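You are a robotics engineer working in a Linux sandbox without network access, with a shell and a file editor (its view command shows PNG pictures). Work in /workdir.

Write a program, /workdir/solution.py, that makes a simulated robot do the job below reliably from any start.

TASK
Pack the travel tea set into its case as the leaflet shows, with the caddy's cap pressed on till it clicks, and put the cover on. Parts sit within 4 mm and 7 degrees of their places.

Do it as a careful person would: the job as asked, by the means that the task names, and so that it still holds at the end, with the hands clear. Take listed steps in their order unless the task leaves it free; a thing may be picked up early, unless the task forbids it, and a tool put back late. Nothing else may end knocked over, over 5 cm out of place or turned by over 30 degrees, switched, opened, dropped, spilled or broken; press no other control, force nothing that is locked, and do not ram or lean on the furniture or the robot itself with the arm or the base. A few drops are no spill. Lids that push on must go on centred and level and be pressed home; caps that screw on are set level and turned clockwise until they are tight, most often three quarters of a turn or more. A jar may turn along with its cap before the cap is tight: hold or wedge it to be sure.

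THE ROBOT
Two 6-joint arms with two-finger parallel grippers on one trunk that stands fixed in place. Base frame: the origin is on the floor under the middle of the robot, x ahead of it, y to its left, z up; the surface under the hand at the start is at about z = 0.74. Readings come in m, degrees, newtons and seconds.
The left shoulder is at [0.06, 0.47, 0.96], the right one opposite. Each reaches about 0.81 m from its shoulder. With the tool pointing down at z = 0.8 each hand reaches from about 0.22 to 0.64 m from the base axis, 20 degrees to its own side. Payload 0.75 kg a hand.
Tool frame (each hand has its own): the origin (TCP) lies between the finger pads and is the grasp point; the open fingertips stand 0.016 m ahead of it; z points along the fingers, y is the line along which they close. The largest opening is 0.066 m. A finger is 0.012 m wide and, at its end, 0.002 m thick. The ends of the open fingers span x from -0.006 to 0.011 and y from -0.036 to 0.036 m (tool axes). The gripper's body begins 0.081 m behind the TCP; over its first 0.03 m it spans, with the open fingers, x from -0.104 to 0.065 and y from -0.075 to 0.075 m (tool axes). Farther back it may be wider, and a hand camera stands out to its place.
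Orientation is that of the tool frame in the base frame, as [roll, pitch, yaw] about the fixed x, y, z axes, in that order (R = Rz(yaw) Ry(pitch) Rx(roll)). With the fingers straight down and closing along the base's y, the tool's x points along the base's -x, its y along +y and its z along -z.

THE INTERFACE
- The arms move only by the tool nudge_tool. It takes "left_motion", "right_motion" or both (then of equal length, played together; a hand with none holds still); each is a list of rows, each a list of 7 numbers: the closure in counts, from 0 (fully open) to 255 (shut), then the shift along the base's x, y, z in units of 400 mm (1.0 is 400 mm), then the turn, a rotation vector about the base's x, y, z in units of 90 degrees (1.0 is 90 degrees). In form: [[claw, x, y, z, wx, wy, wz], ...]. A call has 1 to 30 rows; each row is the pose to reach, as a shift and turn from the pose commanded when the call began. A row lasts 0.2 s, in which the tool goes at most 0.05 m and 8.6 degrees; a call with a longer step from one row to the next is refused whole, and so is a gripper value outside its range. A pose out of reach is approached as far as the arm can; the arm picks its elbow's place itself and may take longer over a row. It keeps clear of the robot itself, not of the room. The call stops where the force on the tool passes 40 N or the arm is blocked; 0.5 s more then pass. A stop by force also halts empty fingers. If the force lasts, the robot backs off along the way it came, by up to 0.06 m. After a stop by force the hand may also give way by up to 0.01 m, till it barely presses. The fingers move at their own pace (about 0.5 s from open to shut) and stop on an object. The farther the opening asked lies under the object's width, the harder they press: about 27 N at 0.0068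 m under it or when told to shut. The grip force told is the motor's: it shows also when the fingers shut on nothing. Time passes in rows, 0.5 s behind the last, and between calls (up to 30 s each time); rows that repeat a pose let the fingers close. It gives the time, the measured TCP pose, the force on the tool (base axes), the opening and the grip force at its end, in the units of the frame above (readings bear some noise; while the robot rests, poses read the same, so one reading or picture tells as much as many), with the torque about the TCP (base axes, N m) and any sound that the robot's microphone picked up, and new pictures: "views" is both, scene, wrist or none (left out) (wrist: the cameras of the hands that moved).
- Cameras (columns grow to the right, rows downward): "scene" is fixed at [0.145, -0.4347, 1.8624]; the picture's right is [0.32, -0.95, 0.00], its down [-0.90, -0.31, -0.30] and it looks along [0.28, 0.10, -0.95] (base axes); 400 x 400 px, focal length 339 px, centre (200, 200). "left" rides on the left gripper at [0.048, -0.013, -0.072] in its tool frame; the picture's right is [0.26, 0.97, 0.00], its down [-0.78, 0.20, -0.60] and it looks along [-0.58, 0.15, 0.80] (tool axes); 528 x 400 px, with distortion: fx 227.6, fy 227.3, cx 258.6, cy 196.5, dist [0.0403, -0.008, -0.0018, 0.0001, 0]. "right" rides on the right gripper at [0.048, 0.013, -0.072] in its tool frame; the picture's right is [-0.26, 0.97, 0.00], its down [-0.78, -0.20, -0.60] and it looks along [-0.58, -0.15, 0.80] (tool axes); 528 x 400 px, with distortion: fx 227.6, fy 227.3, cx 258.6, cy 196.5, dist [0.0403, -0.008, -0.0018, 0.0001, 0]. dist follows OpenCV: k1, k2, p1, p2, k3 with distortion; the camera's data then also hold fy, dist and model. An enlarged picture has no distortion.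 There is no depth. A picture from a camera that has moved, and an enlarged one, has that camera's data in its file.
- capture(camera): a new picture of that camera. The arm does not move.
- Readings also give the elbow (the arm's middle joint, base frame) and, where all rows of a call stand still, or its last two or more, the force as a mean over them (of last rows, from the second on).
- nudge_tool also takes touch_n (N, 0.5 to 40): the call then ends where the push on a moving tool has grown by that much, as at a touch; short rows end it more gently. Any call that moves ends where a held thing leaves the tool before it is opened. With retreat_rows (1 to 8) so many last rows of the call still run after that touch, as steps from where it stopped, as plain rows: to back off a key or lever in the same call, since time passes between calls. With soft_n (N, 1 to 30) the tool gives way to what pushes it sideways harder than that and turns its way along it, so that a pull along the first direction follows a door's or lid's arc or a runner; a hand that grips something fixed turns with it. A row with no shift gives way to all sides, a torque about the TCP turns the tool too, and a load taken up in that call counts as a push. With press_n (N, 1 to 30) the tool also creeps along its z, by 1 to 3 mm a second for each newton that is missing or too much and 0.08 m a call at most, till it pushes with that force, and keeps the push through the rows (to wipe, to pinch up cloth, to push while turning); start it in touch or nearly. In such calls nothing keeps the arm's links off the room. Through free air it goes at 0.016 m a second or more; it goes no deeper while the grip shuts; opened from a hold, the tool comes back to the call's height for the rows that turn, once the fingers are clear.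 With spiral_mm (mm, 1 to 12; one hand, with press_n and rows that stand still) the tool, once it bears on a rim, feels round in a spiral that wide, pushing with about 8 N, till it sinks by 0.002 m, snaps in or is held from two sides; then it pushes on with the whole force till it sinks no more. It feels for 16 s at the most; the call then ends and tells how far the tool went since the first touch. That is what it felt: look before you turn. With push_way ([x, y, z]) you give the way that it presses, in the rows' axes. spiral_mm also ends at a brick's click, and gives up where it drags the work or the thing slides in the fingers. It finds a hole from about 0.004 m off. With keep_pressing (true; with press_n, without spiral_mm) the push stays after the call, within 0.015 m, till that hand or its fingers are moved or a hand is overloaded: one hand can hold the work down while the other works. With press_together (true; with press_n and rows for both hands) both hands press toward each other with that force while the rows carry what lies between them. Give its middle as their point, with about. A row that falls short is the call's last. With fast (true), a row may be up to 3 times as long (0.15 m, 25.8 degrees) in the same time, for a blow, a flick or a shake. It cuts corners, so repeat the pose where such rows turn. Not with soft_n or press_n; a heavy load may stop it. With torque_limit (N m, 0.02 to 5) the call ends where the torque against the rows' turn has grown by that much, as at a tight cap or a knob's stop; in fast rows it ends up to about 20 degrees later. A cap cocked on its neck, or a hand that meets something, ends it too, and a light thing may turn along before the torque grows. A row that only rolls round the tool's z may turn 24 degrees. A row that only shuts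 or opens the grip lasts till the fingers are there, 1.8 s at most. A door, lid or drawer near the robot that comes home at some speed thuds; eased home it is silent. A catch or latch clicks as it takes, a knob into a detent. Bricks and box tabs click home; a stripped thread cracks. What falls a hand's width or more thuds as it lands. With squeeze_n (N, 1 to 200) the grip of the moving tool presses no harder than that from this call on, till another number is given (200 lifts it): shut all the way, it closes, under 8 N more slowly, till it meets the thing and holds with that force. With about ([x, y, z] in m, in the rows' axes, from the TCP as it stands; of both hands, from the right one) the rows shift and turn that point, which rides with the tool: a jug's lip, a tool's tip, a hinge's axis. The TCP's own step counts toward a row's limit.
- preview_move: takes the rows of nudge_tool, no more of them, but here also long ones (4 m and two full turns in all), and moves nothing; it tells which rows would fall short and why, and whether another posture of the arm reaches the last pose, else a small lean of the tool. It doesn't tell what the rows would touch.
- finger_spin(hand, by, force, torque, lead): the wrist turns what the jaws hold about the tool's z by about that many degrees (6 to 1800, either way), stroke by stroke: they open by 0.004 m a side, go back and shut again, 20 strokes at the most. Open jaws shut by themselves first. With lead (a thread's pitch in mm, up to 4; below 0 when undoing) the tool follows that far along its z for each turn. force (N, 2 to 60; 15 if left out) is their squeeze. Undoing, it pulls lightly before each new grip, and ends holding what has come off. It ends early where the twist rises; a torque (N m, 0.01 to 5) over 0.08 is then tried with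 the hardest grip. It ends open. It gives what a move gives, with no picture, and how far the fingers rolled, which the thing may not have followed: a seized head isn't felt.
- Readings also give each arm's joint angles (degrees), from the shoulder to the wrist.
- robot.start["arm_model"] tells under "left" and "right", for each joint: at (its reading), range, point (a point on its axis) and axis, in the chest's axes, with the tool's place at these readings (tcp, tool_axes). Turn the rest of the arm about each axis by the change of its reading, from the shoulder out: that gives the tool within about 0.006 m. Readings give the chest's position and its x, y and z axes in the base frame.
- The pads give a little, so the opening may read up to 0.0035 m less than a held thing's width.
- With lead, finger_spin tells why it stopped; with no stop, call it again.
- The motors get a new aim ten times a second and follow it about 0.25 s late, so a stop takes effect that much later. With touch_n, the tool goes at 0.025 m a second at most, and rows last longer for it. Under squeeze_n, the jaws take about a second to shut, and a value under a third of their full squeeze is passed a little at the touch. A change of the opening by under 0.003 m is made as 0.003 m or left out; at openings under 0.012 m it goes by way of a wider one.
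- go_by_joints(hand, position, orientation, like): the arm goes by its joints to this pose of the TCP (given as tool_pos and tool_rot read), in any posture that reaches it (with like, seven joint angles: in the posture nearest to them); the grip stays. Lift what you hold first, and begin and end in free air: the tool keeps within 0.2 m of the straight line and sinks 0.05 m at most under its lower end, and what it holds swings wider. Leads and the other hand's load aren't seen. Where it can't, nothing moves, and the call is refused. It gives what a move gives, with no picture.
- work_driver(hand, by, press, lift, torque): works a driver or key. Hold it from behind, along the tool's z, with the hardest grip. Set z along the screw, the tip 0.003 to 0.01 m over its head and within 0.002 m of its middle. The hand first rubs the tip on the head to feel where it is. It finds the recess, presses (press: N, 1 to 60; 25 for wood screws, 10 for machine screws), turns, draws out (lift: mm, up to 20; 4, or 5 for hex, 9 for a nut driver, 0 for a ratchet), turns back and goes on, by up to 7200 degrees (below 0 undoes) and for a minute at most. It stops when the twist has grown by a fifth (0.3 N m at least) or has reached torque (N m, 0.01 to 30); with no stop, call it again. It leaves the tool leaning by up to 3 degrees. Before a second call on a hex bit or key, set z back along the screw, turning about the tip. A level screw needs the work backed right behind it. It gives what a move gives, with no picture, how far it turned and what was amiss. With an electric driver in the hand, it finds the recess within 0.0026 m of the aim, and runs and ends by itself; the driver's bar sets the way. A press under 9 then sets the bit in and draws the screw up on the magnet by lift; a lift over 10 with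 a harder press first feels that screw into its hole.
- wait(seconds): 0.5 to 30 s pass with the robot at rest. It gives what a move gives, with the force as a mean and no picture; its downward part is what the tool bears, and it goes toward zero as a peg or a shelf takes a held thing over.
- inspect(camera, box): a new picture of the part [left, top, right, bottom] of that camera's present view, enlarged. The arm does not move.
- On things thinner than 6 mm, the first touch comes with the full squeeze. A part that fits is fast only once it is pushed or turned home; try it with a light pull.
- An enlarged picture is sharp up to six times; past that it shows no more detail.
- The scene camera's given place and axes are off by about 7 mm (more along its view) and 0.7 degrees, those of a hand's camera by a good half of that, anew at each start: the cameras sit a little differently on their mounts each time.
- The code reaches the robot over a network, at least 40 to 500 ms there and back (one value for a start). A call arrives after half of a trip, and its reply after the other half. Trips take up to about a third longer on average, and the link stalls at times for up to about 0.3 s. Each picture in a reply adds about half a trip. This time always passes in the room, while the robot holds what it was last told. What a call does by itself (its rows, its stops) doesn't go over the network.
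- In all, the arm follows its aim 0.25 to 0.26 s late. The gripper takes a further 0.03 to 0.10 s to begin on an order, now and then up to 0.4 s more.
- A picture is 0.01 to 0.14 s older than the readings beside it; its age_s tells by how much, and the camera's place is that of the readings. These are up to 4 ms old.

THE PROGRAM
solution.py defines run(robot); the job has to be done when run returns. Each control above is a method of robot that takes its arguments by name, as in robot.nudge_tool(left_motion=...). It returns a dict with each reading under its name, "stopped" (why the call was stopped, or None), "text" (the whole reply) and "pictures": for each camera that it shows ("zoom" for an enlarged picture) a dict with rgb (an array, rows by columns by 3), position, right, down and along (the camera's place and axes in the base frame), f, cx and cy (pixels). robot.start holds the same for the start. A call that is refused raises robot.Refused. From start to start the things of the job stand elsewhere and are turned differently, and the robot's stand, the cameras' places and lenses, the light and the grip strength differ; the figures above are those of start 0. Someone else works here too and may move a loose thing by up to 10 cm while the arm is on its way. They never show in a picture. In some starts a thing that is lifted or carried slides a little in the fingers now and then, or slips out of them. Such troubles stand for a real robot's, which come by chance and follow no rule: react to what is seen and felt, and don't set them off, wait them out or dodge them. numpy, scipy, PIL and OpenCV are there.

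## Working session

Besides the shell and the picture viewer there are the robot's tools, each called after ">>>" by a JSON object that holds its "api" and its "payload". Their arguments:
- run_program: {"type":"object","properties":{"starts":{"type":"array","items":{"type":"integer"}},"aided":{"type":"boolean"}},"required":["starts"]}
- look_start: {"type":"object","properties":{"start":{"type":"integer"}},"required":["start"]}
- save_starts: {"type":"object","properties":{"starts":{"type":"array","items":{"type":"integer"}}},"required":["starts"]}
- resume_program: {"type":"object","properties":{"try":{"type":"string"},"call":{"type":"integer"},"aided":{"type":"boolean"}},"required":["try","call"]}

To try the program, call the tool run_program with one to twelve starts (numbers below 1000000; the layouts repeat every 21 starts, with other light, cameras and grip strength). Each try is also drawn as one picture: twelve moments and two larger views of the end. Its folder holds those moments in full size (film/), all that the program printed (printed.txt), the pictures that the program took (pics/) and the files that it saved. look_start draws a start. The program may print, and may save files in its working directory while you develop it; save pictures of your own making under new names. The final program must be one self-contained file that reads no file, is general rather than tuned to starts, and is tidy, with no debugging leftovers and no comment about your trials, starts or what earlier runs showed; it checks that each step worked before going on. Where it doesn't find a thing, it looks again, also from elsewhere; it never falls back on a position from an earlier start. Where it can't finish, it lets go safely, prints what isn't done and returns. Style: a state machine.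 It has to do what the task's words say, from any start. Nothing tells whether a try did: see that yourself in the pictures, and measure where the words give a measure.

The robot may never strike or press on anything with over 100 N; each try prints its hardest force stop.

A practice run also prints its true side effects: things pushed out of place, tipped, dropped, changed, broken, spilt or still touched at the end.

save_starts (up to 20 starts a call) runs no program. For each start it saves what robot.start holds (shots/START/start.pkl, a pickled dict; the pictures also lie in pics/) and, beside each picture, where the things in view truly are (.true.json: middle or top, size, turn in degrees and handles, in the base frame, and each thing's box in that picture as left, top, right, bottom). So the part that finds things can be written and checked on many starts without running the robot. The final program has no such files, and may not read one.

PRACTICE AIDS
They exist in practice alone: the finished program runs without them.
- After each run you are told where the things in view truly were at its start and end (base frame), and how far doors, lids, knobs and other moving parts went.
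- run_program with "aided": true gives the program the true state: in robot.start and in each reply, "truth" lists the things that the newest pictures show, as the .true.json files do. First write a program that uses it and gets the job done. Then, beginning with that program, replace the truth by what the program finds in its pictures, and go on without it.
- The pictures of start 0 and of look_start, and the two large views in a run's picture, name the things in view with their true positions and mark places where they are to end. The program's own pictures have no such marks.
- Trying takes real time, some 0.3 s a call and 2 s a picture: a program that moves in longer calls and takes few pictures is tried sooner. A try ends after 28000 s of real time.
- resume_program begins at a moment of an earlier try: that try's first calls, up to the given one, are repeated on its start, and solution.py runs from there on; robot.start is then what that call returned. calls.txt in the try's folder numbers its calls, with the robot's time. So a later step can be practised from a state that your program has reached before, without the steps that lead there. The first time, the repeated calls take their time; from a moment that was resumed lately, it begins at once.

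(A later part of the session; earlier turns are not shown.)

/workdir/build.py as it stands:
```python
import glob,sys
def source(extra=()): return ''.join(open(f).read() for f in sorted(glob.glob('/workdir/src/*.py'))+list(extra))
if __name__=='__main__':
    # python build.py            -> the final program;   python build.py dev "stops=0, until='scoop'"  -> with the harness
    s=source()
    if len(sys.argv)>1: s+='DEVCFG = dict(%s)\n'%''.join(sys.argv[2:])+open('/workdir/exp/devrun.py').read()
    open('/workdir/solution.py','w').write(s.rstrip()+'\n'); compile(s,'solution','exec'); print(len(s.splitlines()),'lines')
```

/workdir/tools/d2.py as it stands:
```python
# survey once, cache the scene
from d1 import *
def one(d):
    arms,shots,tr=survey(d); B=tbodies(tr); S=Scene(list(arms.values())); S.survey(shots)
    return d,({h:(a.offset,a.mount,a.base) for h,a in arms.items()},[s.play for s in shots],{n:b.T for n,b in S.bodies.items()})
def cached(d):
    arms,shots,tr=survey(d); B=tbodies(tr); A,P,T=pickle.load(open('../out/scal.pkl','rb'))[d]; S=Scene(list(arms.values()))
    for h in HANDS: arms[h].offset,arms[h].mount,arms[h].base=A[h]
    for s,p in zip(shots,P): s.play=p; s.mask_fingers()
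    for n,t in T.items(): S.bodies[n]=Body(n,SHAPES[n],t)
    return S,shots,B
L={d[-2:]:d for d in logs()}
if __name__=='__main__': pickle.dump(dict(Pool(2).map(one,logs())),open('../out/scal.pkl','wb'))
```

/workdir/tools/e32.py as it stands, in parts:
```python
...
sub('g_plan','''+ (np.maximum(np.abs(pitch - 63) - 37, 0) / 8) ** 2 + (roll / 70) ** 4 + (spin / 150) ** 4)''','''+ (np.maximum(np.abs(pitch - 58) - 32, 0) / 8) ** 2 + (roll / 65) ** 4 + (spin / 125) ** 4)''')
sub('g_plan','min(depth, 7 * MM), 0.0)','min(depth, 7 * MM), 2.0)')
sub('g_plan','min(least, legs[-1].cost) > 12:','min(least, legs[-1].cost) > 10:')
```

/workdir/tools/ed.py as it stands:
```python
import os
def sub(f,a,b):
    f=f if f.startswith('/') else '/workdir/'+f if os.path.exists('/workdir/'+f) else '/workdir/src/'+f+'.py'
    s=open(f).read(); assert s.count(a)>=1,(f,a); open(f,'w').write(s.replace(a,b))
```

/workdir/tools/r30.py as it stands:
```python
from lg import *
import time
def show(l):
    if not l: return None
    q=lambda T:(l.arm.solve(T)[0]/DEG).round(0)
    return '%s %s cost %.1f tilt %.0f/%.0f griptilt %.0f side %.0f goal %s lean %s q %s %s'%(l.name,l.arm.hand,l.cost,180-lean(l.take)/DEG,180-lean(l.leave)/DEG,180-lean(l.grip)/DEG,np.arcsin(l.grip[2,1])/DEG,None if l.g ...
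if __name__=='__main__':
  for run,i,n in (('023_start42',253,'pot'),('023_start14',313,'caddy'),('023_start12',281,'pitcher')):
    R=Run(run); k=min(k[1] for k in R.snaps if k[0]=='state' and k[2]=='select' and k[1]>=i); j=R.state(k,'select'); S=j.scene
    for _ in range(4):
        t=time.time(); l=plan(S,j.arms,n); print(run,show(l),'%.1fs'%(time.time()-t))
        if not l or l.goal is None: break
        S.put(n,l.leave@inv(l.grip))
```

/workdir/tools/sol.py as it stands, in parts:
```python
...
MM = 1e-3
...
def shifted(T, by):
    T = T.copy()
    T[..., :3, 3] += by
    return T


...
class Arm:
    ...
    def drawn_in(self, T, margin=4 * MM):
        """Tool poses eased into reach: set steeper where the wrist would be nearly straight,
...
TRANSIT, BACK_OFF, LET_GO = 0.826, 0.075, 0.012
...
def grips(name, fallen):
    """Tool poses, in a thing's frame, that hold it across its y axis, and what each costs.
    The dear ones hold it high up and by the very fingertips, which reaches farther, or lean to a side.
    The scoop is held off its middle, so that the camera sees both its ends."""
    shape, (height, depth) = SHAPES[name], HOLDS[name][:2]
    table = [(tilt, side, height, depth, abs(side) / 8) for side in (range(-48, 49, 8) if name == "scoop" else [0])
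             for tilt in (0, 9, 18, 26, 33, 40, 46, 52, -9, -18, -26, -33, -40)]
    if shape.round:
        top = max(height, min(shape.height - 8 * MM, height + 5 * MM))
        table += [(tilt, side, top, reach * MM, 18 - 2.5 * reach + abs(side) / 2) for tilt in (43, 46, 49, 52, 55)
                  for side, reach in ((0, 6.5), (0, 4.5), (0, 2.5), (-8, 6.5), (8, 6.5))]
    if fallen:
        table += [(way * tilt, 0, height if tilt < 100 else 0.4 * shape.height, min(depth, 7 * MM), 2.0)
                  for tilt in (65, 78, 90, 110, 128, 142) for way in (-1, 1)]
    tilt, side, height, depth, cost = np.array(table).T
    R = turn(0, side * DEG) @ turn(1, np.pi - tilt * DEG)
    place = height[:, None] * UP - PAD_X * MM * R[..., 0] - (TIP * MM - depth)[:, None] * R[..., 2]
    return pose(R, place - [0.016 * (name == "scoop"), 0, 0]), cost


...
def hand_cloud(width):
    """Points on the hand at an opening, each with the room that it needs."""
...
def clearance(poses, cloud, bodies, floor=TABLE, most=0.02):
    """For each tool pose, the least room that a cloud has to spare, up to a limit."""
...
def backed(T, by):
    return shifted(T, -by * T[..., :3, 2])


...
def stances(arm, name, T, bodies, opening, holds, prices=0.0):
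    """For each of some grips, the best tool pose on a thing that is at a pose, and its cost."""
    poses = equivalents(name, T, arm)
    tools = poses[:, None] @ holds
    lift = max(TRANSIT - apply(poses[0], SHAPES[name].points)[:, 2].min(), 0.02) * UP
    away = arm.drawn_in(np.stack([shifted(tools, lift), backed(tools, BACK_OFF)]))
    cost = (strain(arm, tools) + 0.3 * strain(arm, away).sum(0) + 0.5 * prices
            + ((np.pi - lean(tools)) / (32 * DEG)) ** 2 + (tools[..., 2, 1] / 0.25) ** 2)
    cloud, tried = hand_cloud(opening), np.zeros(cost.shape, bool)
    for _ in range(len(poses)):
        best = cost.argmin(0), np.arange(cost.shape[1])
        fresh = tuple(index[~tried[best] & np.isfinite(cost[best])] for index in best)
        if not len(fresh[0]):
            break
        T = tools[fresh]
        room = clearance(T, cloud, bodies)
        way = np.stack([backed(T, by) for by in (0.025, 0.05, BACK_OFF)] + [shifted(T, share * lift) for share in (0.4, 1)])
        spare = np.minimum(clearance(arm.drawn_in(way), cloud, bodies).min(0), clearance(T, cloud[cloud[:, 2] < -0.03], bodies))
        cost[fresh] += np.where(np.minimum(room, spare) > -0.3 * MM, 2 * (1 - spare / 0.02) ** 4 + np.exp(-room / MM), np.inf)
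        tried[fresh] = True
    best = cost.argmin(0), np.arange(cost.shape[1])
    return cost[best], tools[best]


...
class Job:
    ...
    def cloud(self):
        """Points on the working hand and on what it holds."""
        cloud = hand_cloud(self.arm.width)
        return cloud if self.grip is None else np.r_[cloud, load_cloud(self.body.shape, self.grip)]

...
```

```bash
cd /workdir/tools; cat > e33.py <<'E'
from ed import *
sub('g_plan','for tilt in (65, 78, 90, 110, 128, 142) for way in (-1, 1)]','for tilt in (75, 90, 110, 128, 142) for way in (-1, 1)]')
sub('g_plan','min(depth, 7 * MM), 2.0)','min(depth, 7 * MM), 0.0)')
sub('g_plan','''        table += [(tilt, side, top, reach * MM, 18 - 2.5 * reach + abs(side) / 2) for tilt in (43, 46, 49, 52, 55)
                  for side, reach in ((0, 6.5), (0, 4.5), (0, 2.5), (-8, 6.5), (8, 6.5))]
''','''        table += [(tilt, side, top, reach * MM, 18 - 2.5 * reach + abs(side) / 2) for tilt in (43, 46, 49, 52, 55)
                  for side in (0, -8, 8, -13, 13) for reach in (6.5, 4.5, 2.5) if not side or tilt > 50 and reach > 4]
''')
sub('g_plan','''        room = clearance(T, cloud, bodies)
        way = np.stack([backed(T, by) for by in (0.025, 0.05, BACK_OFF)] + [shifted(T, share * lift) for share in (0.4, 1)])
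        spare = np.minimum(clearance(arm.drawn_in(way), cloud, bodies).min(0), clearance(T, cloud[cloud[:, 2] < -0.03], bodies))
        cost[fresh] += np.where(np.minimum(room, spare) > -0.3 * MM, 2 * (1 - spare / 0.02) ** 4 + np.exp(-room / MM), np.inf)
''','''        way = np.stack([backed(T, by) for by in (0.025, 0.05, BACK_OFF)] + [shifted(T, share * lift) for share in (0.4, 1)])
        tips, rest = (clearance(np.r_[T[None], arm.drawn_in(way)], cloud[part], bodies) for part in (front, ~front))
        room, spare = np.minimum(tips, rest).min(0), np.r_[tips[1:], rest].min(0)
        cost[fresh] += np.where((tips.min(0) > -0.3 * MM) & (room > -2.5 * MM), 2 * (1 - spare / 0.02) ** 4 + np.exp(-room / MM), np.inf)
''')
sub('g_plan','''    cloud, tried = hand_cloud(opening), np.zeros(cost.shape, bool)
''','''    cloud, tried = hand_cloud(opening), np.zeros(cost.shape, bool)
    front = cloud[:, 2] > -0.03
''')
E
python e33.py; cd ..; python build.py; cd tools; python r30.py; timeout 560 python p1.py
```

```text
1868 lines
023_start42 pot left cost 22.3 tilt 56/55 griptilt 55 side 8 goal [0.4  0.   0.75] lean 0 q [-37.  71.  39.  41.  19. -38.] [ -71.   67.   47.   57.   80. -102.] 2.9s
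023_start42 pot right cost 0.2 tilt 9/9 griptilt 9 side 0 goal None lean None q [54. 52. 60. -0. 59.  0.] [ 19.  40.  82.   2.  49. -14.] 0.5s
023_start14 caddy right cost 13.8 tilt 36/55 griptilt 55 side 0 goal None lean None q [ 24.  60.  54. -27.  90. -34.] [ 62.  39. 102. -55.  73. 142.] 14.8s
023_start12 pitcher right cost 12.4 tilt 35/55 griptilt 55 side 0 goal None lean None q [42. 65. 43. 28. 92. 73.] [  13.   60.   56.   56.   79. -115.] 11.9s
 0  sco:R0/0 gre:R0/0 blu:R18/18 whi:R0/0 bla:R0/0 pot:NONE pit:L18/18R0/0 cad:R18/18 cap:R18/18 inf:R0/0 lid:R33/33 cov:R0/0 11s
 1  sco:R18/18 gre:L26/26 blu:L18/18R0/0 whi:R29/33 bla:L0/0R0/0 pot:L40/40 pit:L0/0R0/0 cad:L18/18R0/0 cap:L0/0R0/0 inf:R33/33 lid:L0/0R18/18 cov:R0/0 15s
 2  sco:R0/0 gre:R0/0 blu:R18/18 whi:R0/0 bla:R0/0 pot:R26/26 pit:R52/52[10] cad:R18/18 cap:R9/9 inf:L26/26R0/0 lid:R33/33 cov:R0/0 8s
 3  sco:L0/0R0/0 gre:R18/18 blu:L0/0R0/0 whi:R11/9 bla:L0/0R0/0 pot:L33/33[8]R18/18 pit:L18/18R9/9 cad:L40/40[8]R9/9 cap:L9/9R9/9 inf:R33/33 lid:L0/0R18/18 cov:R9/9 13s
 4  sco:L9/9R0/0 gre:R26/26 blu:L9/9R0/0 whi:R0/0 bla:L0/0R0/0 pot:L9/9R18/18 pit:L0/0R9/9 cad:L18/18R0/0 cap:L0/0R0/0 inf:L18/18R18/18 lid:L0/0R18/18 cov:R0/0 12s
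 5  sco:L0/0R0/0 gre:R18/18 blu:L0/0R0/0 whi:R12/52[7] bla:L0/0R9/9 pot:L26/26 pit:L40/40 cad:L18/18R9/9 cap:L9/9R9/9 inf:L26/26 lid:L26/26 cov:R0/0 9s
 6  sco:L0/0R0/0 gre:L26/26 blu:L0/0R0/0 whi:R26/26 bla:L0/0R0/0 pot:L40/40 pit:L0/0R9/9 cad:L26/26R0/0 cap:L0/0R0/0 inf:R40/40 lid:L0/0R18/18 cov:R0/0 11s
 7  sco:L26/26 gre:L0/0R18/18 blu:L0/0R9/9 whi:L26/26 bla:L9/9 pot:L0/0R9/9 pit:L18/18R9/9 cad:L26/26 cap:L26/26 inf:L18/18R9/9 lid:L0/0R9/9 cov:R0/0 8s
 8  sco:L0/0R0/0 gre:L26/26 blu:L0/0R0/0 whi:R18/18 bla:L0/0R0/0 pot:L9/9R18/18 pit:L18/18R0/0 cad:L26/26R0/0 cap:L0/0R0/0 inf:L18/18R18/18 lid:L0/0R18/18 cov:R0/0 13s
 9  sco:L0/0R0/0 gre:R18/18 blu:L0/0R0/0 whi:R18/18 bla:L0/0R0/0 pot:L9/9R0/0 pit:L26/26R0/0 cad:L33/33 cap:L0/0R0/0 inf:L0/0R0/0 lid:L0/0R0/0 cov:R0/0 11s
10  sco:L18/18[8]R18/18 gre:R9/9 blu:L0/0R0/0 whi:R1/0 bla:R18/18 pot:L18/18R0/0 pit:L21/33R0/0 cad:R18/18 cap:R33/33 inf:L40/40[8]R0/0 lid:L0/0R9/9 cov:R0/0 11s
11  sco:L0/0R0/0 gre:R26/26 blu:L9/9R0/0 whi:R8/9 bla:L0/0R0/0 pot:L26/26[6]R18/18 pit:L12/26R9/9 cad:L18/18R0/0 cap:L0/0R0/0 inf:R33/33 lid:L0/0R18/18 cov:R9/9 14s
12  sco:L18/18R0/0 gre:R18/18 blu:L0/0R0/0 whi:R11/52[7] bla:L0/0R0/0 pot:L33/33[6]R9/9 pit:L0/0R0/0 cad:L26/26R0/0 cap:L0/0R0/0 inf:R33/33 lid:L0/0R9/9 cov:R0/0 15s
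13  sco:L0/0R0/0 gre:R33/33 blu:L0/0R0/0 whi:R26/26 bla:L0/0R0/0 pot:L18/18R0/0 pit:L9/9R0/0 cad:L9/9R0/0 cap:L0/0R0/0 inf:L33/33R0/0 lid:L0/0R0/0 cov:R0/0 10s
14  sco:L0/0R9/9 gre:R18/18 blu:L0/0R9/9 whi:L12/52 bla:L33/33 pot:L18/33[7]R9/9 pit:L9/9R9/9 cad:L26/26R9/9 cap:L0/0R0/0 inf:R26/26 lid:L0/0R9/9 cov:R0/0 12s
15  sco:L0/0R0/0 gre:L18/18 blu:L0/0R0/0 whi:R9/9 bla:L0/0R0/0 pot:L18/18[6]R18/18 pit:L0/0R0/0 cad:L18/18R0/0 cap:L9/9R0/0 inf:R33/33 lid:L33/33 cov:R0/0 14s
16  sco:NONE gre:R0/0 blu:L0/0R0/0 whi:R0/0 bla:R18/18 pot:L40/40[10]R0/0 pit:L18/18R0/0 cad:R33/33 cap:L9/9R0/0 inf:R18/18 lid:L0/0R0/0 cov:R0/0 10s
17  sco:L9/9R0/0 gre:R26/26 blu:L9/9R0/0 whi:R0/0 bla:L9/9R0/0 pot:L0/0R9/9 pit:L9/9R0/0 cad:L33/33R0/0 cap:L0/0R0/0 inf:R33/33 lid:L0/0R9/9 cov:R0/0 13s
18  sco:L18/18[6]R0/0 gre:R9/9 blu:L0/0R0/0 whi:R18/18 bla:L0/0R0/0 pot:L40/40 pit:L9/9R0/0 cad:L26/26R0/0 cap:L0/0R0/0 inf:R33/33 lid:L0/0R18/18 cov:R0/0 16s
19  sco:L9/9[6]R9/9 gre:R18/18 blu:L9/9R0/0 whi:R0/0 bla:L0/0R0/0 pot:L26/26R0/0 pit:L0/0R0/0 cad:L40/40[8]R0/0 cap:L0/0R0/0 inf:R33/33 lid:L0/0R0/0 cov:R0/0 12s
20  sco:L18/18R0/0 gre:R18/18 blu:L9/9R0/0 whi:R0/0 bla:L0/0R0/0 pot:L40/40 pit:L0/0R9/9 cad:L26/26R0/0 cap:L0/0R0/0 inf:L9/9R18/18 lid:L0/0R18/18 cov:R0/0 10s
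```

```bash
cd /workdir; ls; wc -l src/*.py; cat tools/r30.py; cat tools/p1.py
```

```text
build.py
exp
out
pics
runs
shots
solution.py
src
src_v1
start0
tools
  156 src/a_core.py
  279 src/b_shapes.py
  240 src/c_view.py
   69 src/d_map.py
  153 src/e_arm.py
  321 src/f_find.py
  247 src/g_plan.py
  403 src/h_job.py
 1868 total
from lg import *
import time
def show(l):
    if not l: return None
    q=lambda T:(l.arm.solve(T)[0]/DEG).round(0)
    return '%s %s cost %.1f tilt %.0f/%.0f griptilt %.0f side %.0f goal %s lean %s q %s %s'%(l.name,l.arm.hand,l.cost,180-lean(l.take)/DEG,180-lean(l.leave)/DEG,180-lean(l.grip)/DEG,np.arcsin(l.grip[2,1])/DEG,None if l.goal is None else l.goal[:3,3].round(3),None if l.goal is None else round(lean(l.goal)/DEG),q(l.take),q(l.leave))
if __name__=='__main__':
  for run,i,n in (('023_start42',253,'pot'),('023_start14',313,'caddy'),('023_start12',281,'pitcher')):
    R=Run(run); k=min(k[1] for k in R.snaps if k[0]=='state' and k[2]=='select' and k[1]>=i); j=R.state(k,'select'); S=j.scene
    for _ in range(4):
        t=time.time(); l=plan(S,j.arms,n); print(run,show(l),'%.1fs'%(time.time()-t))
        if not l or l.goal is None: break
        S.put(n,l.leave@inv(l.grip))
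from d2 import *
def scenes():
    out={}
    for k,d in L.items(): S,shots,B=cached(d); out[int(k)%21]=(S,[shots[0].arm,shots[-1].arm])
    for i in range(21):
        if i in out: continue
        st=pickle.load(open(f'../shots/{i}/start.pkl','rb'))
        class R: start=st
        arms=[Arm(R,h) for h in HANDS]; S=Scene(arms); tr=[]
        import json
        for f in sorted(glob.glob(f'../shots/{i}/**/*scene*.true.json',recursive=True)):
            j=json.load(open(f)); tr+=j if isinstance(j,list) else j.get('things',j)
        S.bodies=tbodies(tr); out[i]=(S,arms)
    return out
def one(a):
    i,(S,arms)=a; o=f'{i:2d} '; t0=time.time()
    for n,(par,at,ent) in SEATS.items():
        if n not in S.bodies or par not in S.bodies: o+=f' {n[:3]}?'; continue
        goal=S.seat(n); o+=f' {n[:3]}:'
        for _ in range(3):
            g=plan(S,arms,n)
            if g is None: o+='NONE'; break
            o+=f'{g.arm.hand[0].upper()}{(np.pi-lean(g.take))/DEG:.0f}/{(np.pi-lean(g.leave))/DEG:.0f}'+(f'[{g.cost:.0f}]' if g.cost>6 else '')
            if g.goal is None: break
            S.bodies[n].T=g.goal
        S.bodies[n].T=goal
    return o+' %.0fs'%(time.time()-t0)
if __name__=='__main__':
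    A=scenes()
    for v in A.values():
        for a in v[1]: a.robot=None; a.reply=None
    for o in Pool(2).imap(one,[e for e in sorted(A.items()) if len(sys.argv)<2 or str(e[0]) in sys.argv[1:]]): print(o,flush=True)
```

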